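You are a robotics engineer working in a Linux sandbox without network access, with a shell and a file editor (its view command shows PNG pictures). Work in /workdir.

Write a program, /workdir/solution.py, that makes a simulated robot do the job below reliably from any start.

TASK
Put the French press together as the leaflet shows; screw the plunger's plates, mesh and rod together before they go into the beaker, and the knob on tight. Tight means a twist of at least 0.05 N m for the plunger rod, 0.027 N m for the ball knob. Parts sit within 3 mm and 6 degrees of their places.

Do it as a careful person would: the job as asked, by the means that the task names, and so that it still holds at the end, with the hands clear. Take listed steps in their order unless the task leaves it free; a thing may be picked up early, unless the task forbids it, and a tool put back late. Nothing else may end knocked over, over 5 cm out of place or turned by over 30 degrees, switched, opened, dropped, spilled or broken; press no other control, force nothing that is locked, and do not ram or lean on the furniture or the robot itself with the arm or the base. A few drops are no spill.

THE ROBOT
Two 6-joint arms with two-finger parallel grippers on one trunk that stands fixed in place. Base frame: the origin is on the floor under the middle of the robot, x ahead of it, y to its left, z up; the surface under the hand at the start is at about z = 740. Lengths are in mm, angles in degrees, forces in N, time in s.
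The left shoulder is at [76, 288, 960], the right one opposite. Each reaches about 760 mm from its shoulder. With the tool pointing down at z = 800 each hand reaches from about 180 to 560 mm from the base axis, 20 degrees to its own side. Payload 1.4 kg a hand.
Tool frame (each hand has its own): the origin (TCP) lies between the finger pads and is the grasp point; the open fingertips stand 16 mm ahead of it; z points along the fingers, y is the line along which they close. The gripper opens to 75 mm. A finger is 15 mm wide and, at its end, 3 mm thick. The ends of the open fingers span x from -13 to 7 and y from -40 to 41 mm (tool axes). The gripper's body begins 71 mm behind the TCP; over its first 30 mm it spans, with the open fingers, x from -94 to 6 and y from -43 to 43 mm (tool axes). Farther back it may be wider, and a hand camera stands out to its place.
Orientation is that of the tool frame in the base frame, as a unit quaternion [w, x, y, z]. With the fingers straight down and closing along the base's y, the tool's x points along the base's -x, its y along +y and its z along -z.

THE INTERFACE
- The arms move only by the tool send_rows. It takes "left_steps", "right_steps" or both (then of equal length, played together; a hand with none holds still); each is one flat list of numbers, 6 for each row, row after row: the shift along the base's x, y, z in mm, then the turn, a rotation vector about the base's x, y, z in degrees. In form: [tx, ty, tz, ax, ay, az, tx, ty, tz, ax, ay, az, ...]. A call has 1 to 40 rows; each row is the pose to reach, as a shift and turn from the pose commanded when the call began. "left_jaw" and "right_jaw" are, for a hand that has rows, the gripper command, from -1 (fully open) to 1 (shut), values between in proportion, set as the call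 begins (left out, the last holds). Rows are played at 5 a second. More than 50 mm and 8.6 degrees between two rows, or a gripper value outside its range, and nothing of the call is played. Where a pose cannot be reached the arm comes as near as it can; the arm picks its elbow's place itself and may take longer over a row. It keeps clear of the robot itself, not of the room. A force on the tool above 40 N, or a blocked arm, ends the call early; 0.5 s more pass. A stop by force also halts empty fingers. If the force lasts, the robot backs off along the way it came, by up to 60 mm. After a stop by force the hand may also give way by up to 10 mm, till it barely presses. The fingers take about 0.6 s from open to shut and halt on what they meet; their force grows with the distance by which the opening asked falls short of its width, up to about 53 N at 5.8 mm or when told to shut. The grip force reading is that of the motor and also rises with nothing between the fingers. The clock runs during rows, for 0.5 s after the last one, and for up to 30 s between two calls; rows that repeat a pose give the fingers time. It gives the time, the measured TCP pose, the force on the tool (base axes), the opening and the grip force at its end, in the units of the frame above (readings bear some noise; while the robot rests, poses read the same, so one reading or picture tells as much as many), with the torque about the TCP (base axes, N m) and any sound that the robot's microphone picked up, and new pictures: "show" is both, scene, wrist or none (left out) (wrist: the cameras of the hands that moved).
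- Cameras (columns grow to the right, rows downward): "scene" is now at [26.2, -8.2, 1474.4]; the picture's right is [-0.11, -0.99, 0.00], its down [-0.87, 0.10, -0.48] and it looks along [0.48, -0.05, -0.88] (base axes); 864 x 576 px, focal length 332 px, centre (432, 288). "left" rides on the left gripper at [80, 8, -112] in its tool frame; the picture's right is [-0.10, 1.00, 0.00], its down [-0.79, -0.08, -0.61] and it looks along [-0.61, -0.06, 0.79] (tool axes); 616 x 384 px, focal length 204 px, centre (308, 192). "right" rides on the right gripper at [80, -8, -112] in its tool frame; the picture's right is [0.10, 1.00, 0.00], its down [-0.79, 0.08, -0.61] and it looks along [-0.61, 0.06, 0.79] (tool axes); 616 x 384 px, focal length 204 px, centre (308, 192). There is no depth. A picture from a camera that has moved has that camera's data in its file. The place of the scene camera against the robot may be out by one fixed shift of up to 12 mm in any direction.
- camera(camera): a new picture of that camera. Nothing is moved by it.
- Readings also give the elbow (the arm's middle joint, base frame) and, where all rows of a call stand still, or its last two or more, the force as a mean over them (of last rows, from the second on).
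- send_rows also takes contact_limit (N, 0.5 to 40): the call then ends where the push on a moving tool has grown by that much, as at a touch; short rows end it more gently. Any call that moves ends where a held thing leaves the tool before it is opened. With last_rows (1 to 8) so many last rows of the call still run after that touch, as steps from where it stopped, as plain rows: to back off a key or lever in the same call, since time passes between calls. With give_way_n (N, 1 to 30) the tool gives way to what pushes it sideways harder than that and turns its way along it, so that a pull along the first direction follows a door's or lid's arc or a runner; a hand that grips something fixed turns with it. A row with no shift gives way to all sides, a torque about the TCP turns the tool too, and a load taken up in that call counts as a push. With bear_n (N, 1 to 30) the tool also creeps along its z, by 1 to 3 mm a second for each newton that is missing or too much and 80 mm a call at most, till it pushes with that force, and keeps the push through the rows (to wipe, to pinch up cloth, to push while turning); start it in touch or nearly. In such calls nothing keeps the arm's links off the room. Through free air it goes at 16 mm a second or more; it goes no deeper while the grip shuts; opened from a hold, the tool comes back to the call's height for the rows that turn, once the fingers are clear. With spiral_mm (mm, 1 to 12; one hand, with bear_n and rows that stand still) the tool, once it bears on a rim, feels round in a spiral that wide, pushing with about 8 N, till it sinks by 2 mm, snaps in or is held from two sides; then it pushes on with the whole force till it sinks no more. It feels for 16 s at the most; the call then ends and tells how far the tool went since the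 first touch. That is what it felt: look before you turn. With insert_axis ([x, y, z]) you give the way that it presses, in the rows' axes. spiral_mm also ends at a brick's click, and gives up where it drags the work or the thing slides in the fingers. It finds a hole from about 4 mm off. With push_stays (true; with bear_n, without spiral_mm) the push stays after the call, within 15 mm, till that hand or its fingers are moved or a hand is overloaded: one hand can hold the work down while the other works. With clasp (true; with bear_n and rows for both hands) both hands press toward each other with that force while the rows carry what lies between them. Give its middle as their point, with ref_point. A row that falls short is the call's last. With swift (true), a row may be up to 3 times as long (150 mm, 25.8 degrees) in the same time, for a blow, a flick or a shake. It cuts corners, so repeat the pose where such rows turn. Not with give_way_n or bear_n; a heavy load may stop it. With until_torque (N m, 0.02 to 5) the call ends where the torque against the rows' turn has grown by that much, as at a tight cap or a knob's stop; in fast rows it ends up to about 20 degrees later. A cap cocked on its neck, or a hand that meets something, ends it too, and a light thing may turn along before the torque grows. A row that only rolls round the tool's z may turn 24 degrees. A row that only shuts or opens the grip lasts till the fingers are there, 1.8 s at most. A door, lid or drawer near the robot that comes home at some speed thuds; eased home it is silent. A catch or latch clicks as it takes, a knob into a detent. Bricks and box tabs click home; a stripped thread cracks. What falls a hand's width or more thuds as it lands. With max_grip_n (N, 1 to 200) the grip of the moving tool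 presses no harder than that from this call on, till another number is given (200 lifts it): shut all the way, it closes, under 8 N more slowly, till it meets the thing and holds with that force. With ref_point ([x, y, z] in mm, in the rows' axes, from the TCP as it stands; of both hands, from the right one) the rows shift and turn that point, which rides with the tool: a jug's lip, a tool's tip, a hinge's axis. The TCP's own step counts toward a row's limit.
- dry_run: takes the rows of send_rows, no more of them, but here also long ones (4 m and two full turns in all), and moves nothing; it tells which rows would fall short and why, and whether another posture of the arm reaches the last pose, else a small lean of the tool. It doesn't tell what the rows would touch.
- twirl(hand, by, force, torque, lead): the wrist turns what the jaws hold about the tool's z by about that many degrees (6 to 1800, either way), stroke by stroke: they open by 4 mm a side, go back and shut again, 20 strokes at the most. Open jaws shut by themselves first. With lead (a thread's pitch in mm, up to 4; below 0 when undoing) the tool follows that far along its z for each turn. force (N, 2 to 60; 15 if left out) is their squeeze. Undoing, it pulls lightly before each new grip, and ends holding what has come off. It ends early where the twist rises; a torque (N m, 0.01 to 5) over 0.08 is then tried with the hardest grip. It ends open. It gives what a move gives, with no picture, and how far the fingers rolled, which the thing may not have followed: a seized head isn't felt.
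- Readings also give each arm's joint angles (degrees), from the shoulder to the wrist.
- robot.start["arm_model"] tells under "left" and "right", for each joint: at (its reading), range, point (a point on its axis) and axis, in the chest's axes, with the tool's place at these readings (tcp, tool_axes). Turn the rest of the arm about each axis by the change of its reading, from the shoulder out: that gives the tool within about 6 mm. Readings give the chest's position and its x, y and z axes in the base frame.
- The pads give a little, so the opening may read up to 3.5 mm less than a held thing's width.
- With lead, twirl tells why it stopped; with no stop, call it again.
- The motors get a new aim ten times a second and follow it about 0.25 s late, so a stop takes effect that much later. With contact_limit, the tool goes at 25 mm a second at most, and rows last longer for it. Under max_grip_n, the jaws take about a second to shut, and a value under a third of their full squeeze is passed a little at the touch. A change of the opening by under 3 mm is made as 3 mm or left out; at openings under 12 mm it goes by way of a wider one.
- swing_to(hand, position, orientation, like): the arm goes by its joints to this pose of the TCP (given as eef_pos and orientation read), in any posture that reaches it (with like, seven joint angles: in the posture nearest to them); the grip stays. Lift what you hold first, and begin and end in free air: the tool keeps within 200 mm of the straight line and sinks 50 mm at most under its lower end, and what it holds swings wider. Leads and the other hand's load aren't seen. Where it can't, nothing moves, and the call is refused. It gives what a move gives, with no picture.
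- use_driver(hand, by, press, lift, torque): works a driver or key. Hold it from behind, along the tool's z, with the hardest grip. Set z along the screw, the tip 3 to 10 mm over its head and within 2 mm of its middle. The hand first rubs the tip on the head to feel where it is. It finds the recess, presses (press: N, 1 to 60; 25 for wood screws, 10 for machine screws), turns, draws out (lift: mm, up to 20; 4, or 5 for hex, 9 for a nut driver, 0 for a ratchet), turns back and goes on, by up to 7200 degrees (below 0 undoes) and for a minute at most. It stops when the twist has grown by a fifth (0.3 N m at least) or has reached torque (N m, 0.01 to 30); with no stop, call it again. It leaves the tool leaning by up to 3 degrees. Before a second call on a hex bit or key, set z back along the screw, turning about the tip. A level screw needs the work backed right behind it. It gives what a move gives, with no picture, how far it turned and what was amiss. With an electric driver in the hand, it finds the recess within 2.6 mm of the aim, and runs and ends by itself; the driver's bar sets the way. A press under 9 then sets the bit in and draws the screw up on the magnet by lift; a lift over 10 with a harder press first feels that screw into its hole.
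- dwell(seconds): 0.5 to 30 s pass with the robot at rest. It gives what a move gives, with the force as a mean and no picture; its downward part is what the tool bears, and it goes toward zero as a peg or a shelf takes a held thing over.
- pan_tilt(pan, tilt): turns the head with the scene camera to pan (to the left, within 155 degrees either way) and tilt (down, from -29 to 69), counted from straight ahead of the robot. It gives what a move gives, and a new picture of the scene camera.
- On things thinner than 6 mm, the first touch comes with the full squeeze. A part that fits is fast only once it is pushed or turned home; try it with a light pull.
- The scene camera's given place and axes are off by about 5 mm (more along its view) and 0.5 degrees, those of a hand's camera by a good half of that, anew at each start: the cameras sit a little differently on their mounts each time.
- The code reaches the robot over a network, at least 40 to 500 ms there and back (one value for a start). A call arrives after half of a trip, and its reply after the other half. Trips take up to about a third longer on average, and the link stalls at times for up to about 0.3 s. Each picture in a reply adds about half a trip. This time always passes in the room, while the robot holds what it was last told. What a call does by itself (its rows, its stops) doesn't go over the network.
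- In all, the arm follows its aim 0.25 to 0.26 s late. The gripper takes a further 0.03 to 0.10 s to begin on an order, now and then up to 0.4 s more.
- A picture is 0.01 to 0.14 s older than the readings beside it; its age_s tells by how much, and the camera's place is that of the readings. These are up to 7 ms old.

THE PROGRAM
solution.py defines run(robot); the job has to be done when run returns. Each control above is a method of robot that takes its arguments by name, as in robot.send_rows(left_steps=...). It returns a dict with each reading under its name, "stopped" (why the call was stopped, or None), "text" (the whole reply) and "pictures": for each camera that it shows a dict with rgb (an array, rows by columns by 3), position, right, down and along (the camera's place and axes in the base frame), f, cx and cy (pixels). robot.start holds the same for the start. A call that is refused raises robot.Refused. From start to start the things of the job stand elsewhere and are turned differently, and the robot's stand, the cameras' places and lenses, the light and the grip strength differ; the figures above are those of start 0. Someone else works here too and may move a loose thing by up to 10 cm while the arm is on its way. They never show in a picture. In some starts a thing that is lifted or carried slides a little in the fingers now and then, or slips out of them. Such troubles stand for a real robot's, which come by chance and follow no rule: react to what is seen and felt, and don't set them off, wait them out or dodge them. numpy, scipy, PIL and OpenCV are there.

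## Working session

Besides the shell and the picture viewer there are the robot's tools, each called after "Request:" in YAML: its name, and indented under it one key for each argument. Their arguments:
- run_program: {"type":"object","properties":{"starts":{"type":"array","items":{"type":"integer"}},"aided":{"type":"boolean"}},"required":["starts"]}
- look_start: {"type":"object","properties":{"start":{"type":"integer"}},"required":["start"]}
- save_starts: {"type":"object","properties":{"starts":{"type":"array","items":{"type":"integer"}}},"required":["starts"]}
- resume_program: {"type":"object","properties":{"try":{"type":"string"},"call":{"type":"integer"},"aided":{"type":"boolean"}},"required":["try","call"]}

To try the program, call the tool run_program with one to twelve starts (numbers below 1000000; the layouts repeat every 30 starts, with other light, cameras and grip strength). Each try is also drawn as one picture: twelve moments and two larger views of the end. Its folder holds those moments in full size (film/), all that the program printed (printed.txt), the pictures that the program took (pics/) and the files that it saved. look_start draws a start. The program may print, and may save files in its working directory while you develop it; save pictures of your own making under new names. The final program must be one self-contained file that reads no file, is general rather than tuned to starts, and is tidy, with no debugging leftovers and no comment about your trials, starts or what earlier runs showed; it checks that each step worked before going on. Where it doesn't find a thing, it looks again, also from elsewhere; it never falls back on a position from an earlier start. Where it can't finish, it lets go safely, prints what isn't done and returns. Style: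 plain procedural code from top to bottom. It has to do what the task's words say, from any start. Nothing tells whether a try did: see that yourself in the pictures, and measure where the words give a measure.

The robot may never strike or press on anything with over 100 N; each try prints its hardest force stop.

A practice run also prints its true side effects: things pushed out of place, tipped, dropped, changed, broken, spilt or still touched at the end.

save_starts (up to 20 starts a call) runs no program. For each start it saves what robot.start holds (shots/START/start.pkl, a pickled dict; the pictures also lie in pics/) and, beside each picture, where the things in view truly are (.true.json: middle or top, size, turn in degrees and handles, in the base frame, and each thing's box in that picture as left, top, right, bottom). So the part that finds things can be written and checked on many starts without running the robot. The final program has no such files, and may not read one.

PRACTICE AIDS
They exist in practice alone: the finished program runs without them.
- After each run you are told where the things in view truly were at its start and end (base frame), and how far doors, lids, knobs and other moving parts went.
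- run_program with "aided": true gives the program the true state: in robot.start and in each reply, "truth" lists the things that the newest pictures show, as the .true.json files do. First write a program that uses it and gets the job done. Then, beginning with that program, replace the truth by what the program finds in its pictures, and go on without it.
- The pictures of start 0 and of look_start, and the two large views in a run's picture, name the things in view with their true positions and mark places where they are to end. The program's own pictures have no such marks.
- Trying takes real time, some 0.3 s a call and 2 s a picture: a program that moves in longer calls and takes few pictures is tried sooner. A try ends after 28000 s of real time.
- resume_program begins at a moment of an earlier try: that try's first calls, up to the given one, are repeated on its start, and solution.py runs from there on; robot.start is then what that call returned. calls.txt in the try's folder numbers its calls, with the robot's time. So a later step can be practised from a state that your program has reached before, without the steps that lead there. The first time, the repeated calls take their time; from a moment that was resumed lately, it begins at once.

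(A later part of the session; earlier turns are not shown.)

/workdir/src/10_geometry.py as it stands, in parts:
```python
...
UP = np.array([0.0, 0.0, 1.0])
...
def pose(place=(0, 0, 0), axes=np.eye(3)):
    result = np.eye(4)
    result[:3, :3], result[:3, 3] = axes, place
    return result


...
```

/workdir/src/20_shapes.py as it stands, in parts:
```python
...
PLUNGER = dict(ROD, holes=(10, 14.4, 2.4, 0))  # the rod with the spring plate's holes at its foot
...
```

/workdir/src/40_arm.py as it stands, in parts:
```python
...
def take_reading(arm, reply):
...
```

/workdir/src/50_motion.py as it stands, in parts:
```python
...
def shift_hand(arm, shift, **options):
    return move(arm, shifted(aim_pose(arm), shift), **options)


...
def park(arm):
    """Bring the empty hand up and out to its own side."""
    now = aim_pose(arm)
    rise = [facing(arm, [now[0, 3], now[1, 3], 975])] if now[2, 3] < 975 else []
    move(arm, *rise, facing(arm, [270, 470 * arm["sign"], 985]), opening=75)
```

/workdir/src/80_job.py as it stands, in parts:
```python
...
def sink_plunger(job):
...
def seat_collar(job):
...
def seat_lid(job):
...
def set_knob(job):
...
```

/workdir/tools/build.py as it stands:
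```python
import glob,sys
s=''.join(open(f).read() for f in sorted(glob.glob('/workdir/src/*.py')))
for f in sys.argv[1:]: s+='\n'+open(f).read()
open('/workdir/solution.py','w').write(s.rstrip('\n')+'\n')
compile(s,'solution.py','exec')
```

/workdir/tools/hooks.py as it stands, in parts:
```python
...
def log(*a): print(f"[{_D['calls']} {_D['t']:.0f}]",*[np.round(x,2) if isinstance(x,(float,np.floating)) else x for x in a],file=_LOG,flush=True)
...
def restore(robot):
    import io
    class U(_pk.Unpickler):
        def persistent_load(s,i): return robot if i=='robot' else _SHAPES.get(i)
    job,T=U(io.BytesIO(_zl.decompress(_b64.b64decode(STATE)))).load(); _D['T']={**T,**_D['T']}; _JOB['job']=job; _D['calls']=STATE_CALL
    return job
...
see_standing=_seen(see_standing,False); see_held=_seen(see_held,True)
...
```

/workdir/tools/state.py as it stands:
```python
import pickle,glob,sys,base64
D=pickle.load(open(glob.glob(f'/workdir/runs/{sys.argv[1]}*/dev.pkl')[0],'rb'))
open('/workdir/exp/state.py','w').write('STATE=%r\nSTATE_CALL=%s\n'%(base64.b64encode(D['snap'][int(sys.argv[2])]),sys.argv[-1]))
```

View /workdir/start0/pics/000_scene.png

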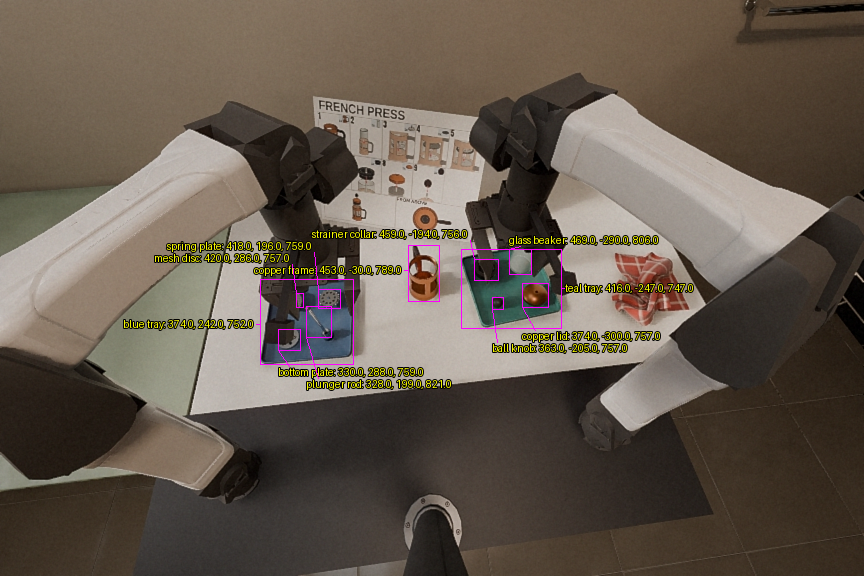

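```bash
cd /workdir; cat exp/e7.py; cat tools/lib.py; cat tools/show.py; ls runs/021_start25; tools/L 021 | tail -40
```

```text
def rel(): 
    T=_D['T']; return f"rel {wrapped(T['plunger rod']['yaw']-T['bottom plate']['yaw']):.0f} rod {truth('rod')} plate {truth('bottom plate')} spring y{T['spring plate']['yaw']}"
def run(robot):
    job=restore(robot); arm,rod,spring=job['left'],job['rod'],job['spring plate']
    take_reading(arm,robot.start)
    hold,yaws=wrist_sweep(arm,rod); mid=yaws[4]
    for shut,press in ((0,0),(1,16),(0,0),(1,16)):
        view=move(arm,holding(hold,mid+30,spot(rod,0)),rest=2,look=True); see_standing(view,spring,8)
        steer(arm,hold[:3,3],spot(rod,0),0.8)
        if shut: set_fingers(arm,0,max_grip_n=200); shift_hand(arm,-UP*press,step=4,rest=3)
        M=[]
        for k in range(14):
            about=carry(aim_pose(arm),[-2,0,0])
            move(arm,turned(aim_pose(arm),-UP*5,about),rest=0); M.append([*_D['last']['left_moment'],*arm['force']])
        M=np.array(M); log(shut,(M[:,2]*100).astype(int),'mean',M[3:].mean(0)*[100,100,100,1,1,1])
        if shut: shift_hand(arm,UP*(press-2),step=4); set_fingers(arm,36,look=True); log(' open',rel())
    log(_D['last']['text'])
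    for shut in (0,1):
      for tq in (0.02,0.035,0.05,0.07,0.1):
        if shut and tq!=0.02: set_fingers(arm,36)
        move(arm,holding(hold,mid+30,spot(rod,0)),rest=2)
        if shut: steer(arm,hold[:3,3],spot(rod,0),0.8); set_fingers(arm,0,max_grip_n=200); shift_hand(arm,-UP*16,step=4,rest=3)
        about=carry(aim_pose(arm),[-2,0,0]); a0=aim_pose(arm); h0=heading(tool_pose(arm)[:2,1])
        try: move(arm,*[turned(a0,-UP*3*k,about) for k in range(1,16)],rest=1,until_torque=tq)
        except Mishap as e: pass
        log(shut,tq,heading(tool_pose(arm)[:2,1])-h0,_D['last']['left_moment'])
        if shut: move(arm,shifted(tool_pose(arm),-UP*2),step=4)
    set_fingers(arm,36,look=True); log(' open',rel())
import glob,pickle,sys,os
for _f in sorted(glob.glob('/workdir/src/*.py')): exec(compile(open(_f).read(),_f,'exec'))
np.set_printoptions(precision=2,suppress=True,linewidth=200)
SH={'copper frame':FRAME,'glass beaker':BEAKER,'bottom plate':PLATE,'mesh disc':MESH,'spring plate':SPRING,'plunger rod':ROD,'strainer collar':COLLAR,'copper lid':LID,'ball knob':KNOB,'blue tray':TRAY,'teal tray':TRAY}
def tpose(t):
    c=np.array([*t['centre'][:2],t['foot_top_z'][0]],float)
    if t['name']=='copper frame': c-=21*level(t['yaw'])
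    return pose(c,rotation(UP*t['yaw']))
def overlay(view,items,k=5,pad=10,size=None):
    "items: (shape,frame,others)"
    P=[]
    for it in items:
        pts,d=edges_of(it[0],it[1],view,it[2] if len(it)>2 else ())
        pl,px,n,seen=edge_lines(view,it[1],pts,d); P.append(px[seen])
    A=np.vstack(P)
    if len(A)==0: return np.zeros((20,20,3),np.uint8)
    lo=np.floor(A.min(0)-pad); hi=A.max(0)+pad
    if size: k=size/max(hi-lo)
    M=np.array([[1/k,0,lo[0]],[0,1/k,lo[1]]])
    im=cv2.warpAffine(view['image'],M,tuple(((hi-lo)*k).astype(int)),flags=cv2.INTER_CUBIC|cv2.WARP_INVERSE_MAP)
    im=np.ascontiguousarray((255*(np.clip(im,0,255)/255)**.7).astype(np.uint8)[...,::-1])
    for px,c in zip(P,[(0,255,0),(0,0,255),(255,0,255),(0,255,255)]*3):
        for p in (px-lo)*k: cv2.circle(im,(int(p[0]*4),int(p[1]*4)),4,c,-1,cv2.LINE_AA,2)
    return np.ascontiguousarray(im[::-1,::-1])
def sheet(ims,W=1800):
    rows=[[]];w=0
    for i in ims:
        if w+i.shape[1]>W and rows[-1]: rows.append([]);w=0
        rows[-1].append(i);w+=i.shape[1]+2
    R=[np.hstack([cv2.copyMakeBorder(i,0,max(j.shape[0] for j in r)-i.shape[0]+2,0,2,0) for i in r]) for r in rows]
    return np.vstack([cv2.copyMakeBorder(r,0,0,0,max(j.shape[1] for j in R)-r.shape[1],0) for r in R])
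def label(im,t): cv2.putText(im,t,(2,12),0,.42,(0,255,255),1,cv2.LINE_AA); return im
def load(run):
    D=pickle.load(open(glob.glob(f'/workdir/runs/{run}*/dev.pkl')[0] if not run.startswith('/') else run,'rb')); return D
def getview(D,i):
    e=D['views'][i]; v=view_of(e['picture'],e['camera']); un=lambda m:np.unpackbits(m).reshape(384,616)>0
    v.update(tool=e['tool'],joints=e['joints'],opening=e['opening'],open=un(e['open']),fingers={k:un(m) for k,m in e['fingers'].items()},T=e['T'])
    return v
_C={}
def refviews(tag,side=None):
    for (s,i),(t,sd,tool,cam) in pickle.load(open('/workdir/tools/ref010.pkl','rb')).items():
        if t==tag and side in(None,sd):
            if s not in _C: _C[s]=load(f'010_start{s}')
            v=getview(_C[s],i); v['tool']=tool; v['camera']=cam; v['T']=_C[s]['T']; v['s']=s; v['i']=i
            yield v
def crop(view,shape,frame,size=290,pad=8):
    pts,d=edges_of(shape,frame,view); A=project(view,carry(frame,pts)); lo=np.floor(A.min(0)-pad); hi=A.max(0)+pad; k=size/max(hi-lo)
    im=cv2.warpAffine(view['image'],np.array([[1/k,0,lo[0]],[0,1/k,lo[1]]]),tuple(((hi-lo)*k).astype(int)),flags=cv2.INTER_CUBIC|cv2.WARP_INVERSE_MAP)
    return np.ascontiguousarray((255*(np.clip(im,0,255)/255)**.7).astype(np.uint8)[::-1,::-1,::-1])
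exec(open('/workdir/tools/lib.py').read())
D=load(sys.argv[1]); size=int(sys.argv[2]); ims=[]
for a in sys.argv[3:]:
    raw=a.endswith('r'); i=int(a.rstrip('r')); v=getview(D,i); fits={f[0]:f[1] for f in D["views"][i]["fits"]}
    if raw or not fits:
        im=np.ascontiguousarray(np.asarray(D['views'][i]['picture']['rgb'])[::-1,::-1,::-1]); im=cv2.resize(im,None,fx=size/400,fy=size/400,interpolation=cv2.INTER_CUBIC)
    else:
        it=[(SH[n],p) for n,p in fits.items()]
        im=overlay(v,[(s,p,[o for o in it if o[1] is not p]) for s,p in it],size=size,pad=14)
    ims.append(label(im,a))
cv2.imwrite('/workdir/view/a.png',sheet(ims))
calls.txt
dev.pkl
film
film.png
log.txt
pics
printed.txt
solution.py
[454 911] open rel 1 rod 329 269 762 t0 y53 plate 329 269 744 t1 y52 spring y78
[454 911] t: 910.8
left_eef_pos: [331.5,273.6,888.2]
left_orientation: [-0.053,0.373,0.926,-0.026]
left_contact_force: [-0.9,0.2,0.1]
left_mean force: [-2.5,0.55,0.07]
left_moment: [-0.01,0.06,0.08]
left_opening: 35.7
left_grasp_force: 0.2
left_joint angles: [9.7,17.4,0,106.8,62.3,88.4,-34.2]
left_elbow: [158,282.8,1212.1]
right_eef_pos: [271.1,-481.7,984.5]
right_orientation: [0.032,0.338,0.941,0.006]
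right_contact_force: [0.1,0.5,0.6]
right_mean force: [-0.21,0.35,0.12]
right_moment: [0,-0.01,0]
right_opening: 75
right_grasp_force: 0.1
right_joint angles: [-41.6,8.1,0,94.5,74.3,88,-2]
right_elbow: [102.9,-338.1,1220.9]
left joints allow a turn about the tool's z of: [80,-160]
chest position: [-0.2,0.1,959.9]
chest axes: [[1,0,0],[0,1,0],[0,0,1]]
head pan,tilt: [-0.1,55.1]
[456 921] 0 0.02 -44.11 [0.05,-0.01,0.06]
[458 930] 0 0.04 -44.1 [0,-0.04,-0.01]
[460 939] 0 0.05 -43.99 [0.05,0.03,0.07]
[462 947] 0 0.07 -43.77 [0.01,-0.01,0.04]
[464 955] 0 0.1 -44.46 [0,-0.04,0.01]
[471 968] >> send_rows stopped in row 2 (left hand): the torque grew by the amount asked; the commanded pose is now the measured one ['stopped in row 2 (left hand): the torque grew by the amount asked; the commanded pose
[471 968] 1 0.02 -3.42 [-0.02,0.03,-0.04]
[478 979] >> send_rows stopped in row 3 (left hand): the torque grew by the amount asked; the commanded pose is now the measured one ['stopped in row 3 (left hand): the torque grew by the amount asked; the commanded pose
[478 979] 1 0.04 -5.16 [-0.03,0.03,0.02]
[485 992] >> send_rows stopped in row 6 (left hand): the torque grew by the amount asked; the commanded pose is now the measured one ['stopped in row 6 (left hand): the torque grew by the amount asked; the commanded pose
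[485 992] 1 0.05 -12.49 [0.02,0.01,-0.04]
[495 1009] >> send_rows stopped in row 6 (left hand): the torque grew by the amount asked; the commanded pose is now the measured one ['stopped in row 6 (left hand): the torque grew by the amount asked; the commanded pos
[495 1009] 1 0.07 -13.53 [0,0.02,0]
[503 1028] 1 0.1 -43.35 [0.02,-0.22,0.1]
[505 1031] open rel -1 rod 329 266 762 t0 y45 plate 329 266 744 t0 y46 spring y71
[505 1031] real 180.16 cpu 4.04
```

```bash
cd /workdir; W=170 tools/L 019 | grep -E "spin" | tail -8; echo; W=170 tools/L 020 | grep -v "^[a-z]" | head -50; echo; W=170 tools/L 021 | head -12; cat exp/e6.py
```

```text
[253 523] spin -43.42 h 6.92 353 242 764 t0 y-28 353 242 744 t0 y-109
[259 545] spin -10.31 h 5.62 353 242 764 t0 y133 353 242 744 t0 y-111
[266 568] spin -12.3 h 4.87 355 241 763 t0 y-67 355 241 744 t0 y-117
[272 590] spin -17.02 h 5.09 356 240 762 t0 y94 356 240 744 t0 y-120
[278 612] spin -20.45 h 4.56 358 240 762 t0 y-104 358 240 744 t0 y-127
[285 635] spin -27.51 h 3.87 359 246 762 t0 y58 359 246 744 t0 y44
[293 659] spin -1.5 h 4.54 361 250 762 t0 y-141 361 250 744 t0 y-153
[301 685] spin 17.74 h 3.82 349 268 762 t0 y78 349 268 744 t0 y74

[296 667] v0 stand spring plate [363.5 256.4 756.1] m 0.98 66 y 18 | 360 250 756 t0 y-126
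[302 675] press 6 [2.4 -1. 3.9] [0.4 0.1 -0.3] rel 12 rod 361 251 762 t0 y-141 plate 361 250 744 t0 y-153 spring y-126
[303 677] [0.2 0.1 2.4] [0.01,0.03,0.02] [-2.1 0.6 0.2] rel 12 rod 358 252 762 t1 y-149 plate 358 251 744 t1 y-161 spring y-134
[304 679] [-0.9 1.7 2.] [-0.01,0.01,0.02] [-4. 2.5 0.2] rel 12 rod 356 253 762 t1 y-159 plate 355 252 744 t1 y-171 spring y-144
[305 681] [0.5 0.9 3.8] [0,-0.01,0.03] [-4.5 4.6 0.2] rel 11 rod 355 256 762 t1 y-169 plate 354 256 744 t1 y180 spring y-154
[306 683] [-0.8 0.3 2.5] [0,-0.05,0.05] [-3.3 6. 0.1] rel 11 rod 356 258 762 t1 y-179 plate 356 259 744 t1 y170 spring y-164
[308 686] open rel 12 rod 356 259 762 t0 y-179 plate 356 259 744 t0 y169 spring y-164
[309 689] v7 stand spring plate [358.5 264.6 756.1] m 0.94 68 y 16 | 355 259 756 t0 y-164
[316 698] press 10 [1.8 1.1 6.6] [-0.1 -0.1 -0.3] rel 11 rod 355 259 762 t0 y-179 plate 356 259 744 t0 y170 spring y-164
[317 700] [-2.7 0.7 5.] [0.02,0.01,0.02] [-2.2 0.2 0.] rel 12 rod 353 260 762 t1 y174 plate 353 259 744 t1 y162 spring y-171
[318 702] [-3.2 2.2 3.8] [0.01,-0.01,0.05] [-3.6 2.8 0.1] rel 12 rod 351 262 762 t1 y164 plate 350 261 744 t1 y152 spring y179
[319 704] [-2.1 1.7 4.6] [0.04,-0.04,0.01] [-4.2 3.8 -0.1] rel 11 rod 350 264 762 t1 y154 plate 349 264 744 t1 y143 spring y169
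[320 706] [0.8 1.4 6.6] [-0.03,-0.02,0.03] [-2.6 5.7 -0.1] rel 11 rod 352 266 762 t1 y144 plate 352 267 744 t1 y133 spring y159
[322 710] open rel 11 rod 351 267 762 t0 y144 plate 351 267 744 t0 y133 spring y159
[323 712] v14 stand spring plate [354.7 273.6 756.1] m 0.9 67 y 51 | 352 268 756 t0 y159
[329 721] press 14 [2.8 -2.2 9.3] [-0.1 0.2 -0.4] rel 11 rod 351 268 762 t0 y144 plate 351 267 744 t0 y133 spring y159
[330 723] [0.2 -2.3 8.] [0.09,-0.07,0.05] [-2.6 1. -0.2] rel 10 rod 349 269 762 t1 y135 plate 349 268 744 t1 y125 spring y151
[331 725] [-1.2 -2.5 7.8] [0.09,-0.12,0.04] [-3.9 1.1 -0.1] rel 10 rod 347 269 762 t1 y129 plate 346 268 744 t1 y119 spring y145
[332 727] [-0.4 -1.4 7.8] [0.03,-0.13,0.01] [-3.5 1.9 -0.2] rel 10 rod 347 269 762 t1 y128 plate 346 268 744 t1 y118 spring y145
[333 729] [-3.5 -2.1 7.6] [0.02,-0.11,0.08] [-3.5 1.7 -0.2] rel 7 rod 347 269 762 t1 y124 plate 346 268 744 t1 y117 spring y144
[335 733] open rel 6 rod 346 268 762 t0 y123 plate 346 268 744 t0 y117 spring y143
[336 736] v21 stand spring plate [349.3 274.6 756.1] m 0.94 70 y 72 | 346 268 756 t0 y143
[343 745] press 18 [3.8 -0.2 11.3] [-0.5 -0.1 -0.8] rel 6 rod 345 269 762 t1 y123 plate 346 268 744 t1 y117 spring y143
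[344 748] [-1.6 0.9 9.8] [0.11,-0.08,0.03] [-1.3 -0.5 -0.6] rel 6 rod 344 269 762 t1 y122 plate 345 268 744 t1 y116 spring y142
[345 749] [-1.4 0.3 10.3] [0.06,-0.13,0.03] [-1.7 -0.6 -0.7] rel 6 rod 344 269 762 t1 y117 plate 343 268 744 t1 y111 spring y137
[346 751] [-0.2 -0.2 11.3] [0.07,-0.26,0.07] [-1.8 -0.1 -0.8] rel 6 rod 343 269 762 t1 y114 plate 343 268 744 t1 y108 spring y135
[347 753] [-0.2 -0.2 9.7] [0.01,-0.21,0.03] [-1.8 -0.2 -1.1] rel 5 rod 343 269 762 t1 y113 plate 342 268 744 t1 y108 spring y134
[349 757] open rel 5 rod 342 268 762 t0 y112 plate 342 268 744 t0 y107 spring y133
[350 760] v28 stand spring plate [346.2 273.9 756.2] m 0.98 65 y 97 | 343 268 756 t0 y133
[355 767] press 24 [3.7 0.5 14.4] [-0.5 0.2 -0.3] rel 5 rod 342 268 762 t0 y112 plate 342 268 744 t0 y107 spring y133
[356 770] [-0.6 -0.5 13.2] [0.21,-0.21,0.06] [-0.8 -0.3 -0.3] rel 5 rod 341 269 762 t1 y111 plate 342 268 744 t0 y106 spring y132
[357 771] [0.2 -0.6 13.4] [0.2,-0.19,0.02] [-0.5 0.2 -0.5] rel 5 rod 341 269 762 t0 y110 plate 342 268 744 t0 y105 spring y131
[358 773] [-0.4 -0.3 14.6] [0.09,-0.22,0.03] [-0.1 -0. -0.8] rel 5 rod 342 268 762 t0 y109 plate 341 268 744 t0 y104 spring y130
[359 775] [0.8 0.1 14.4] [0,-0.22,0] [-0.4 0.5 -1.1] rel 4 rod 342 269 762 t0 y108 plate 341 268 744 t0 y104 spring y130
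[361 780] open rel 5 rod 341 268 762 t0 y108 plate 341 268 744 t0 y103 spring y129
[362 782] v35 stand spring plate [344.5 274.4 756.2] m 1 64 y 94 | 342 269 756 t0 y129
[369 793] press 30 [3.9 0.3 20.4] [0.1 -0.1 -0.7] rel 5 rod 341 269 762 t0 y107 plate 341 268 744 t0 y102 spring y129
[370 795] [2.7 -0.2 18.2] [0.29,-0.18,0] [0.2 -0.2 -1.] rel 5 rod 341 269 762 t0 y107 plate 341 268 744 t0 y102 spring y128
[371 797] [0.4 -0.1 18.1] [0.17,-0.19,0.01] [0.7 -0. -1.3] rel 4 rod 341 269 762 t0 y106 plate 341 269 744 t0 y102 spring y128
[372 799] [1.9 -0.5 17.4] [0.04,-0.24,0.05] [1.1 0.2 -2.] rel 5 rod 341 269 762 t0 y106 plate 341 269 744 t0 y101 spring y127
[373 801] [0.5 0.3 17.7] [-0.12,-0.24,0.03] [1.3 -0. -2.] rel 4 rod 341 269 762 t0 y105 plate 341 269 744 t0 y101 spring y127
[375 805] open rel 5 rod 340 269 762 t0 y105 plate 340 269 744 t0 y100 spring y126
[375 805] real 177.5 cpu 5.34

[376 808] v0 stand spring plate [343.8 275.6 756.3] m 0.98 67 y 91 | 341 269 756 t0 y126
[394 829] 0 [7 2 3 2 3 5 3 8 3 4 2 2 6 4] mean [0.7 0.2 3.8 0.2 0.5 -0.2]
[395 833] v1 stand spring plate [344.4 275.2 756.3] m 0.96 67 y 91 | 341 269 756 t0 y126
[413 855] 1 [3 5 7 11 4 9 9 5 9 12 14 4 9 10] mean [5.8 -14.4 8.7 -0.8 -0.8 9.1]
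[415 858] open rel 3 rod 334 269 762 t0 y79 plate 334 269 744 t1 y76 spring y102
[416 862] v3 stand spring plate [338.1 275.2 756.4] m 0.98 69 y 102 | 335 269 756 t0 y102
[433 882] 0 [3 5 3 0 4 6 3 7 4 4 4 4 5 2] mean [1.7 -0.5 3.9 0.3 0.1 -0.]
[434 885] v4 stand spring plate [337.9 275.1 756.4] m 0.98 67 y 138 | 335 269 756 t0 y102
[452 907] 1 [5 12 9 7 7 17 7 5 6 9 8 9 9 7] mean [5.5 -18.3 8.3 0.6 -1. 10.4]
[454 911] open rel 1 rod 329 269 762 t0 y53 plate 329 269 744 t1 y52 spring y78
[454 911] t: 910.8
left_eef_pos: [331.5,273.6,888.2]
def run(robot):
    job=restore(robot)
    set_rod(job); log('ROD SET')
    screw_rod(job); log('ROD DONE')
    _D['verbose']=1
    sink_plunger(job); log('PLUNGER DONE'); park(job['left'])
    seat_collar(job); log('COLLAR DONE')
    seat_lid(job); log('LID DONE')
    set_knob(job); log('KNOB SET')
```

```bash
cd /workdir; python3 tools/state.py 021 504 505; cat > exp/e8.py <<'E'
def run(robot):
    job=restore(robot); arm,rod,spring=job['left'],job['rod'],job['spring plate']
    take_reading(arm,robot.start)
    see_standing(shift_hand(arm, UP * 55, step=10, look=True), spring, 8)
    rod.update(shape=PLUNGER, pose=spring["pose"] @ pose(UP * 6), grip=115)
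    _D['verbose']=1
    sink_plunger(job); log('PLUNGER DONE'); park(job['left'])
    seat_collar(job); log('COLLAR DONE')
    seat_lid(job); log('LID DONE')
    set_knob(job); log('KNOB SET')
E
python3 tools/build.py exp/e8.py exp/state.py tools/hooks.py
```

```text
(no output)
```

Request:
resume_program:
  try: "021_start25"
  call: 505
  aided: true

```text
start 25: the program ran to its end; ended at 1460 s after 284 calls; force stops 0; side effects: press knob is still touched; picture: runs/022_start25/film.png
truly, at the start (base frame, mm): copper frame middle [427.0, -74.0, 789.0], turned 151.0 degrees; glass beaker middle [463.0, -334.0, 806.0], turned -90.0 degrees; bottom plate middle [355.0, 240.0, 759.0], turned -90.0 degrees; mesh disc middle [445.0, 240.0, 757.0], turned -90.0 degrees; spring plate middle [445.0, 150.0, 759.0], turned -90.0 degrees; strainer collar middle [463.0, -238.0, 756.0], turned -90.0 degrees; copper lid middle [367.0, -334.0, 757.0], turned -90.0 degrees; plunger rod middle [355.0, 150.0, 821.0], turned -90.0 degrees; ball knob middle [367.0, -238.0, 757.0], turned -90.0 degrees; teal tray middle [415.0, -286.0, 747.0], turned -90.0 degrees; blue tray middle [400.0, 195.0, 752.0], turned -90.0 degrees; leaflet middle [646.0, -67.0, 873.0], turned -92.0 degrees
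truly, at the end (base frame, mm): copper frame middle [282.0, -24.0, 789.0], turned 167.0 degrees; glass beaker middle [302.0, -28.0, 812.0], turned -36.0 degrees; bottom plate middle [301.0, -29.0, 769.0], turned -2.0 degrees; mesh disc middle [301.0, -29.0, 765.0], turned -29.0 degrees; spring plate middle [301.0, -29.0, 769.0], turned 24.0 degrees; strainer collar middle [301.0, -28.0, 871.0], turned -51.0 degrees; copper lid middle [300.0, -29.0, 890.0], turned -37.0 degrees; plunger rod middle [301.0, -29.0, 849.0], turned -2.0 degrees; ball knob middle [299.0, -29.0, 949.0], turned -58.0 degrees; blue tray middle [400.0, 197.0, 752.0], turned -90.0 degrees; teal tray middle [415.0, -286.0, 747.0], turned -90.0 degrees; leaflet middle [646.0, -67.0, 873.0], turned -92.0 degrees
^^^^^^^^^^^^^^^^^^^^^^^^^^^^^^^^^^^^^^^^^^^^
  File "solution.py", line 908, in align
    raise Mishap(f"the {load['name']} isn't seen in the hand")
<run_path>.Mishap: the knob isn't seen in the hand
```

```bash
cd /workdir; W=190 tools/L 022 | grep -v " mv " | head -150
```

```text
[506 1034] v0 stand spring plate [331.2 271.8 756.4] m 0.94 71 y 144 | 329 266 756 t0 y71
[506 1034] best_stance pitch 18 twist 0
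[507 1036] v1 stand rod [330.6 272.6 762.4] m 0.79 210 y 144 | 329 266 762 t0 y45
[508 1038] v2 stand rod [330.8 272.5 762.4] m 0.73 224 y 144 | 329 266 762 t0 y45
[513 1045] v3 stand rod [331.3 272.5 762.] m 0.72 253 y 144 | 329 266 762 t0 y45
[514 1048] v4 held rod [331.7 272.6 762.2] m 0.85 184 in [32.7 -0.3 109.1] [-17.7 0.] lean 0.1 op 4.8 | 329 267 762 t0 y45
[514 1048] take rod 
[516 1052] v5 held rod [327.4 273.8 801.6] m 0.82 184 in [32.7 -0.2 109.2] [-17.7 -0.] lean 1 op 4.8 | 327 268 801 t1 y45
[516 1052] best_stance pitch 18 twist 0
[517 1057] v6 held rod [326.5 -53.3 915.4] m 0.87 184 in [32.7 -0.1 109.] [-17.8 -0.1] lean 5.3 op 4.8 | 322 -54 915 t5 y-2
[517 1057] v6 stand frame [302.5 -21.3 739.8] m 0.73 123 y 172 | 303 -28 740 t0 y167
[519 1059] v7 held rod [301.6 -18.3 897.7] m 0.83 186 in [32.7 -0.3 109.5] [-17.7 0.] lean 0.7 op 4.8 | 300 -26 898 t1 y-2
[519 1059] v7 stand frame [305. -21.3 739.5] m 0.63 256 y 172 | 303 -28 740 t0 y167
[524 1066] v8 held rod [306.5 -22.7 895.8] m 0.83 185 in [32.5 -0.3 110.1] [-17.5 0.] lean 0.3 op 4.8 | 304 -29 897 t0 y-2
[524 1066] v8 stand frame [305. -21.8 739.1] m 0.59 269 y 172 | 303 -28 740 t0 y167
[529 1072] v9 held rod [303.9 -20.2 894.8] m 0.85 184 in [32.5 -0.3 110.3] [-17.5 0.] lean 0.6 op 4.8 | 303 -27 896 t1 y-2
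[529 1072] v9 stand frame [304.5 -22. 738.8] m 0.59 261 y 172 | 303 -28 740 t0 y167
[534 1078] v10 held rod [303.9 -21.4 895.4] m 0.84 184 in [32.5 -0.3 110.3] [-17.5 0.] lean 0.4 op 4.8 | 303 -28 897 t1 y-2
[534 1078] v10 stand frame [304.1 -22.6 738.5] m 0.63 261 y 172 | 303 -28 740 t0 y167
[535 1078] v11 held rod [303.9 -21.4 895.3] m 0.84 184 in [32.5 -0.3 110.3] [-17.5 0.] lean 0.4 op 4.8 | 303 -28 897 t1 y-2
[535 1078] v11 stand frame [304.1 -22.6 738.2] m 0.63 261 y 172 | 303 -28 740 t0 y167
[544 1092] lower 0.48
[544 1092] thread_on rod frame 
[561 1117] lower -1.69
[566 1124] lower 6.68
[569 1130] let_go rod 
[569 1130] v12 stand frame [304.9 -23.1 738.] m 0.68 400 y 172 | 303 -28 740 t0 y167
[569 1130] PLUNGER DONE
[570 1135] best_stance pitch 0 twist 0
[571 1139] v13 stand collar [461. -235.3 744.3] m 0.76 199 y 0 | 463 -238 744 t0 y-90
[572 1142] v14 stand collar [460.8 -235.5 744.2] m 0.66 242 y 0 | 463 -238 744 t0 y-90
[574 1144] v15 stand collar [460.9 -236.3 744.5] m 0.63 272 y 0 | 463 -238 744 t0 y-90
[575 1147] v16 held collar [461.2 -235.7 742.5] m 0.49 243 in [-3.7 0.1 32.6] [-0.5 0.] lean 0.2 op 58.2 | 462 -237 744 t0 y-91
[575 1147] take collar 
[577 1151] v17 held collar [458.6 -235.7 775.] m 0.63 241 in [-3.9 0.2 32.6] [-0. -0.2] lean 0.5 op 58.2 | 459 -238 775 t1 y-91
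[577 1151] best_stance pitch 0 twist 0
[578 1156] v18 held collar [324.9 0.5 949.2] m 0.73 241 in [-4.1 0.3 32.9] [0.6 -0.3] lean 4.1 op 58.2 | 323 -5 949 t3 y-52
[578 1156] v18 stand frame [301.7 -23.7 738.1] m 0.56 326 y 172 | 303 -28 740 t0 y167
[581 1162] v19 held collar [302.3 -21.1 885.2] m 0.75 237 in [-4.2 0.3 32.8] [0.8 -0.4] lean 0.6 op 58.2 | 302 -25 886 t1 y-52
[581 1162] v19 stand frame [302.6 -24.3 738.5] m 0.68 359 y 172 | 303 -28 740 t0 y167
[586 1168] v20 held collar [302.5 -24.4 877.] m 0.71 235 in [-4.2 0.3 32.8] [0.8 -0.4] lean 0.4 op 58.2 | 301 -28 877 t1 y-52
[586 1168] v20 stand frame [303.4 -24.9 738.8] m 0.66 360 y 172 | 303 -28 740 t0 y167
[588 1171] v21 held collar [302.5 -24.1 877.5] m 0.74 236 in [-4.1 0.3 32.8] [0.8 -0.4] lean 0.4 op 58.2 | 301 -28 878 t1 y-52
[588 1171] v21 stand frame [303.3 -25. 738.9] m 0.67 359 y 172 | 303 -28 740 t0 y167
[589 1171] v22 held collar [302.5 -24.1 877.6] m 0.74 237 in [-4.1 0.3 32.8] [0.8 -0.4] lean 0.4 op 58.2 | 301 -28 878 t1 y-52
[589 1171] v22 stand frame [303.4 -25. 738.9] m 0.69 360 y 172 | 303 -28 740 t0 y167
[594 1180] v23 held collar [302.9 -24.5 877.] m 0.72 235 in [-4.1 0.3 32.7] [0.8 -0.4] lean 0.3 op 58.2 | 302 -28 877 t1 y-52
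[594 1180] v23 stand frame [302.8 -24.7 739.2] m 0.66 360 y 172 | 303 -28 740 t0 y167
[601 1190] lower -0.71
[601 1190] thread_on collar frame 
[605 1195] lower 6.03
[608 1201] let_go collar 
[608 1201] v24 stand collar [302.8 -24.9 858.4] m 0.85 190 y 39 | 303 -28 859 t0 y-52
[608 1201] COLLAR DONE
[608 1201] best_stance pitch 0 twist 0
[609 1206] v25 stand lid [363.3 -331.5 745.] m 0.79 126 y 0 | 367 -334 744 t0 y-90
[610 1208] v26 stand lid [363. -331.3 746.] m 0.83 150 y 0 | 367 -334 744 t0 y-90
[612 1210] v27 stand lid [362.7 -331.6 746.3] m 0.86 164 y 0 | 367 -334 744 t0 y-90
[613 1213] v28 held lid [363.4 -331.2 745.5] m 0.81 144 in [-3. 0.3 22.] [-0.3 -0.5] lean 0.2 op 58.8 | 366 -333 744 t0 y-90
[613 1213] take lid 
[615 1217] v29 held lid [359.6 -331.1 780.6] m 0.88 143 in [-3.1 0.3 21.7] [0.3 -0.3] lean 0.1 op 58.8 | 363 -333 778 t1 y-90
[615 1217] best_stance pitch 0 twist 0
[616 1222] v30 held lid [323.2 -0.6 949.8] m 0.92 143 in [-3. 0.3 22.] [-0.3 -0.2] lean 3 op 58.8 | 323 -4 947 t3 y-36
[616 1222] v30 stand collar [302.1 -23.8 858.8] m 0.74 180 y 39 | 303 -28 859 t0 y-52
[618 1225] v31 held lid [302. -23.8 934.1] m 0.86 143 in [-3. 0.3 22.] [-0.3 -0.2] lean 0.5 op 58.8 | 302 -27 932 t1 y-36
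[618 1225] v31 stand collar [302.1 -24. 858.8] m 0.8 125 y 39 | 303 -28 859 t0 y-52
[621 1229] v32 held lid [302.3 -22.9 930.8] m 0.89 143 in [-3. 0.3 22.1] [-0.4 -0.2] lean 0.4 op 58.8 | 303 -26 929 t1 y-36
[621 1229] v32 stand collar [302.3 -23.7 858.8] m 0.82 128 y 39 | 303 -28 859 t0 y-52
[622 1229] v33 held lid [302.3 -22.9 930.8] m 0.89 143 in [-3. 0.2 22.] [-0.4 -0.2] lean 0.4 op 58.8 | 303 -26 929 t1 y-36
[622 1229] v33 stand collar [302.4 -23.6 858.8] m 0.86 125 y 39 | 303 -28 859 t0 y-52
[629 1240] lower -0.29
[629 1240] thread_on lid collar 
[635 1250] lower -2.79
[640 1256] lower 5.61
[643 1262] let_go lid 
[643 1262] v34 stand lid [302.5 -23.9 877.3] m 0.85 124 y 56 | 303 -27 877 t0 y-37
[643 1262] LID DONE
[643 1262] best_stance pitch 0 twist 0
[644 1266] v35 stand knob [364.5 -235. 744.2] m 0.88 47 y 0 | 367 -238 744 t0 y-90
[645 1268] v36 stand knob [364.2 -235.3 744.4] m 0.86 58 y 0 | 367 -238 744 t0 y-90
[649 1273] v37 stand knob [364.2 -235.6 744.7] m 0.71 63 y 0 | 367 -238 744 t0 y-90
[650 1277] v38 held knob [366.3 -236. 744.7] m 0.25 50 in [-2.4 -0.2 17.6] [-0.2 -0.5] lean 0.1 op 26.4 | 367 -237 744 t0 y-90
[650 1277] take knob 
[652 1281] v39 held knob [361.4 -236.4 778.8] m 0.65 48 in [-2.4 -0.2 17.] [-0.2 -0.5] lean 0.4 op 26.4 | 364 -238 777 t0 y-90
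[652 1281] best_stance pitch 1 twist 0
[653 1286] v40 held knob [321.6 -0.9 951.2] m 0.41 48 in [1. -0.2 12.2] [-0.2 -0.5] lean 0.2 op 26.4 | 321 -4 949 t0 y-54
[653 1286] v40 stand lid [302.8 -23.3 877.4] m 0.87 119 y 56 | 303 -27 877 t0 y-37
[655 1288] v41 held knob [302.6 -21.7 934.5] m 0.75 47 in [1. -0.2 11.8] [-0.2 -0.5] lean 0.6 op 26.4 | 305 -22 928 t1 y-54
[655 1288] v41 stand lid [302.7 -23.3 877.5] m 0.91 105 y 56 | 303 -27 877 t0 y-37
[660 1295] v42 held knob [302.1 -22.9 932.4] m 0.68 47 in [1. -0.2 12.] [-0.2 -0.5] lean 0.3 op 26.4 | 304 -23 926 t1 y-54
[660 1295] v42 stand lid [302.8 -23.8 877.4] m 0.88 105 y 56 | 303 -27 877 t0 y-37
[665 1301] v43 held knob [302.6 -23.3 932.1] m 0.75 47 in [1. -0.2 11.9] [-0.2 -0.5] lean 0.2 op 26.4 | 304 -23 926 t1 y-54
[665 1301] v43 stand lid [303.4 -24. 877.2] m 0.91 102 y 56 | 303 -27 877 t0 y-37
[670 1308] v44 held knob [303.1 -23.8 931.8] m 0.69 47 in [1. -0.2 12.] [-0.2 -0.5] lean 0.3 op 26.4 | 304 -24 927 t0 y-54
[670 1308] v44 stand lid [303.8 -24.5 877.] m 0.91 104 y 56 | 303 -27 877 t0 y-37
[672 1310] v45 held knob [303.3 -23.7 932.1] m 0.74 52 in [1. -0.2 11.5] [-0.3 -0.5] lean 0.4 op 26.4 | 304 -23 926 t2 y-54
[672 1310] v45 stand lid [303.8 -24.5 876.8] m 0.89 105 y 56 | 303 -27 877 t0 y-37
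[680 1322] lower 9.51
[685 1327] v46 held knob [301.3 -26.7 930.] m 0.76 54 in [1. -0.2 9.9] [-0.3 -0.5] lean 1.1 op 26.1 | 304 -26 919 t27 y-57
[685 1327] v46 stand lid [299.8 -26.2 876.9] m 0.87 108 y 56 | 300 -29 877 t0 y-37
[690 1333] v47 held knob [299.8 -25.3 930.2] m 0.73 54 in [0.9 -0.2 9.7] [-0.3 -0.5] lean 0.8 op 26.1 | 303 -25 919 t27 y-57
[690 1333] v47 stand lid [299. -25.6 877.] m 0.88 104 y 56 | 300 -29 877 t0 y-37
[693 1337] v48 held knob [299.3 -25. 930.2] m 0.74 54 in [0.9 -0.2 9.9] [-0.3 -0.5] lean 0.8 op 26.1 | 303 -25 919 t27 y-57
[693 1337] v48 stand lid [298.7 -25.2 877.] m 0.87 106 y 56 | 300 -29 877 t0 y-36
[696 1342] lower 12.1
[701 1347] v49 held knob [295.2 -27.5 934.9] m 0.76 48 in [-1.1 -0.1 12.8] [-0.3 -0.5] lean 0.6 op 26.1 | 297 -29 926 t27 y-57
[701 1347] v49 stand lid [298.8 -25.2 877.] m 0.89 98 y 56 | 300 -29 877 t0 y-36
[706 1353] v50 held knob [298.7 -23.9 931.7] m 0.81 49 in [-1.1 -0.1 12.7] [-0.3 -0.6] lean 0.5 op 26.1 | 300 -25 923 t28 y-57
[706 1353] v50 stand lid [299.5 -25.2 876.9] m 0.84 102 y 56 | 300 -29 877 t0 y-36
[711 1360] v51 held knob [300.3 -23. 930.7] m 0.76 49 in [-1.1 -0.1 12.7] [-0.3 -0.6] lean 0.5 op 26.1 | 301 -24 922 t27 y-57
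[711 1360] v51 stand lid [300.2 -25.3 876.8] m 0.85 103 y 56 | 300 -29 877 t0 y-36
[716 1366] v52 held knob [301.6 -22.8 929.8] m 0.8 49 in [-1.1 -0.1 12.7] [-0.3 -0.6] lean 0.7 op 26.1 | 302 -24 921 t27 y-57
[716 1366] v52 stand lid [300.5 -25.6 876.9] m 0.84 106 y 56 | 300 -29 877 t0 y-36
[721 1372] v53 held knob [301.3 -23.9 928.5] m 0.76 49 in [-1.1 -0.1 12.7] [-0.3 -0.6] lean 0.7 op 26.1 | 302 -24 919 t27 y-57
[721 1372] v53 stand lid [299.9 -26.3 877.2] m 0.88 106 y 56 | 300 -29 877 t0 y-36
[728 1382] lower 9.47
[733 1388] v54 held knob [298.7 -27.2 935.9] m 0.78 49 in [-1.1 -0.1 12.7] [-0.3 -0.6] lean 0.5 op 26.1 | 300 -28 927 t27 y-57
[733 1388] v54 stand lid [299.6 -26.1 877.1] m 0.87 100 y 56 | 300 -29 877 t0 y-36
[736 1392] v55 held knob [298.8 -27.1 931.9] m 0.75 48 in [-1.1 -0.1 12.8] [-0.3 -0.6] lean 0.5 op 26.1 | 300 -28 923 t27 y-57
[736 1392] v55 stand lid [299.9 -25.9 877.] m 0.82 104 y 56 | 300 -29 877 t0 y-36
[739 1397] lower 13.59
[743 1400] v56 held knob [298.2 -27.1 934.4] m 0.78 49 in [-1.1 0.1 12.8] [-0.3 -0.6] lean 0.5 op 26.1 | 300 -28 926 t27 y-57
[743 1400] v56 stand lid [299.4 -25.8 877.] m 0.84 99 y 56 | 300 -29 877 t0 y-36
[748 1407] v57 held knob [297.5 -24.3 931.9] m 0.78 49 in [-1.1 0.1 12.8] [-0.3 -0.6] lean 0.5 op 26.1 | 299 -26 923 t28 y-57
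[748 1407] v57 stand lid [299.3 -24.2 877.1] m 0.85 98 y 56 | 300 -28 877 t0 y-36
[752 1412] v58 held knob [297.7 -23. 931.6] m 0.76 49 in [-1.1 0.1 12.8] [-0.3 -0.6] lean 0.5 op 26.1 | 299 -25 923 t28 y-57
[752 1412] v58 stand lid [299.2 -23.8 876.9] m 0.88 104 y 56 | 300 -28 877 t0 y-36
[756 1418] lower 11.44
[761 1424] v59 held knob [300.4 -22.7 924.3] m 0.38 47 in [-1. 0.1 12.6] [-0.3 -0.6] lean 0.6 op 26.1 | 297 -29 927 t27 y-57
[761 1424] v59 stand lid [300. -25.9 876.8] m 0.86 96 y 56 | 300 -29 877 t0 y-38
[766 1430] v60 held knob [301.3 -25.3 931.4] m 0.77 49 in [-1. 0.1 12.6] [-0.3 -0.6] lean 0.6 op 26.1 | 302 -26 922 t28 y-57
[766 1430] v60 stand lid [301. -25.5 876.9] m 0.89 100 y 56 | 301 -28 877 t0 y-37
[769 1434] v61 held knob [301.7 -25.9 930.9] m 0.8 49 in [-1. 0.1 12.6] [-0.3 -0.6] lean 0.6 op 26.1 | 302 -27 922 t27 y-57
[769 1434] v61 stand lid [301. -25.6 876.9] m 0.84 104 y 56 | 301 -28 877 t0 y-37
[774 1441] lower 9.12
[779 1446] v62 held knob [298.8 -27.4 932.7] m 0.82 49 in [-1. 0.1 12.7] [-0.3 -0.6] lean 0.6 op 26.1 | 301 -29 923 t27 y-58
[779 1446] v62 stand lid [298.6 -26. 877.1] m 0.85 102 y 56 | 300 -30 877 t0 y-38
[781 1449] v63 held knob [300. -24.1 931.] m 0.84 49 in [-1. 0.1 12.6] [-0.3 -0.6] lean 0.6 op 26.1 | 302 -26 922 t27 y-58
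[781 1449] v63 stand lid [298.9 -25.9 877.2] m 0.81 105 y 56 | 300 -29 877 t0 y-38
[784 1454] lower 12.31
[789 1459] v64 held knob [302.2 -21.9 927.3] m 0.39 47 NO! in [-3.1 0.3 15.9] [-0.3 -0.6] lean 0.6 op 26.1 | 299 -29 931 t27 y-58
[789 1459] Traceback (most recent call last):
 File "solution.py",line 1247,in run
 try: _run(_Wrap(robot))
 ~~~~^^^^^^^^^^^^^^
 File "solution.py",line 1186,in run
 set_knob(job); log('KNOB SET')
 ~~~~~~~~^^^^^
 File "solution.py",line 1173,in set_knob
 thread_on(arm,knob,0,lid,49.5,9,yaw)
```

View /workdir/runs/022_start25/film.png

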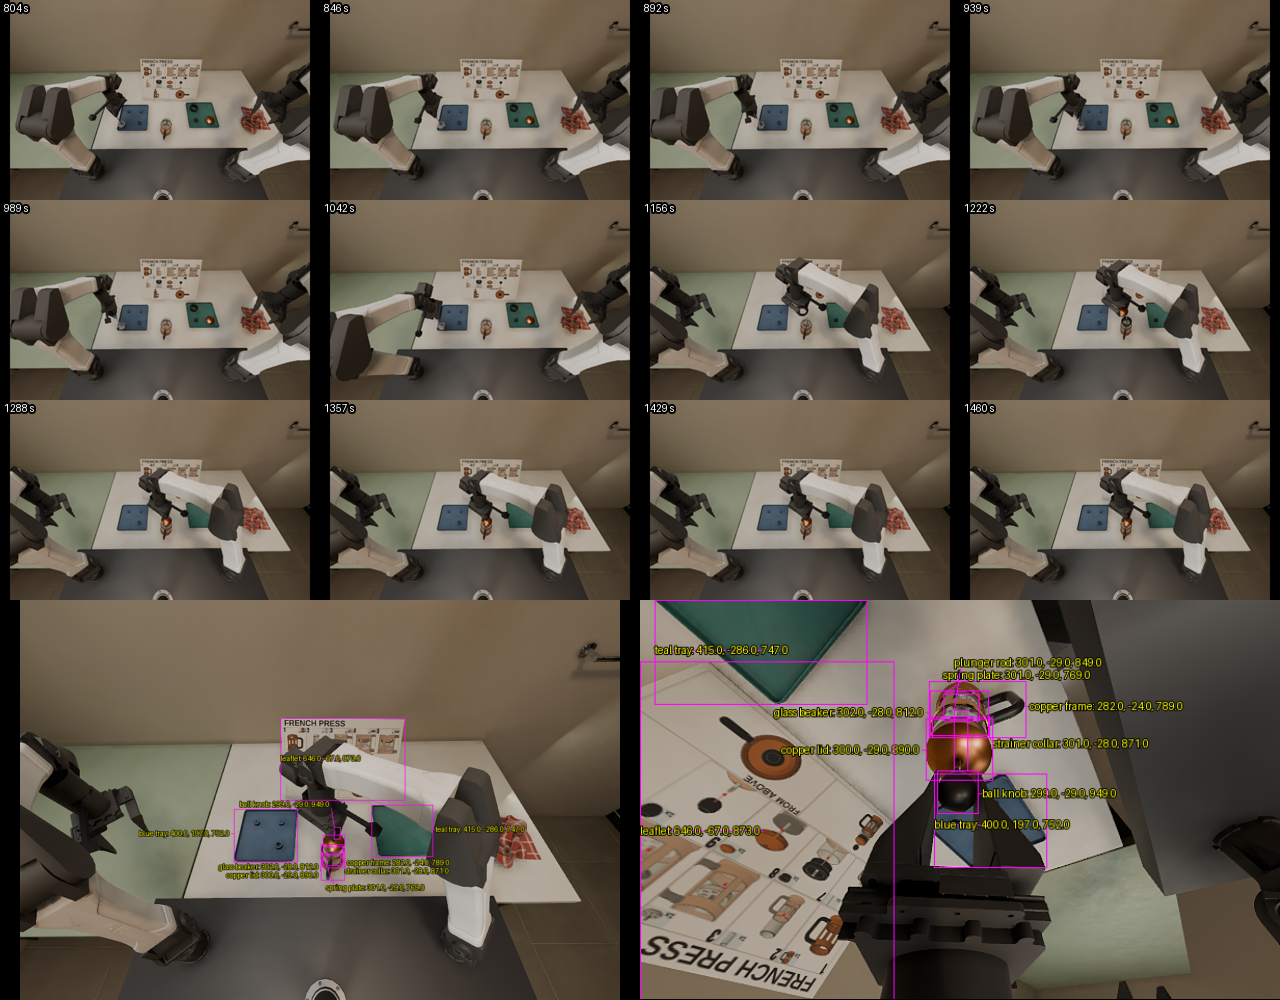

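```bash
cd /workdir; python3 tools/show.py 022 420 37 38 39 40 41 45 46 38r
```

```text
(no output)
```

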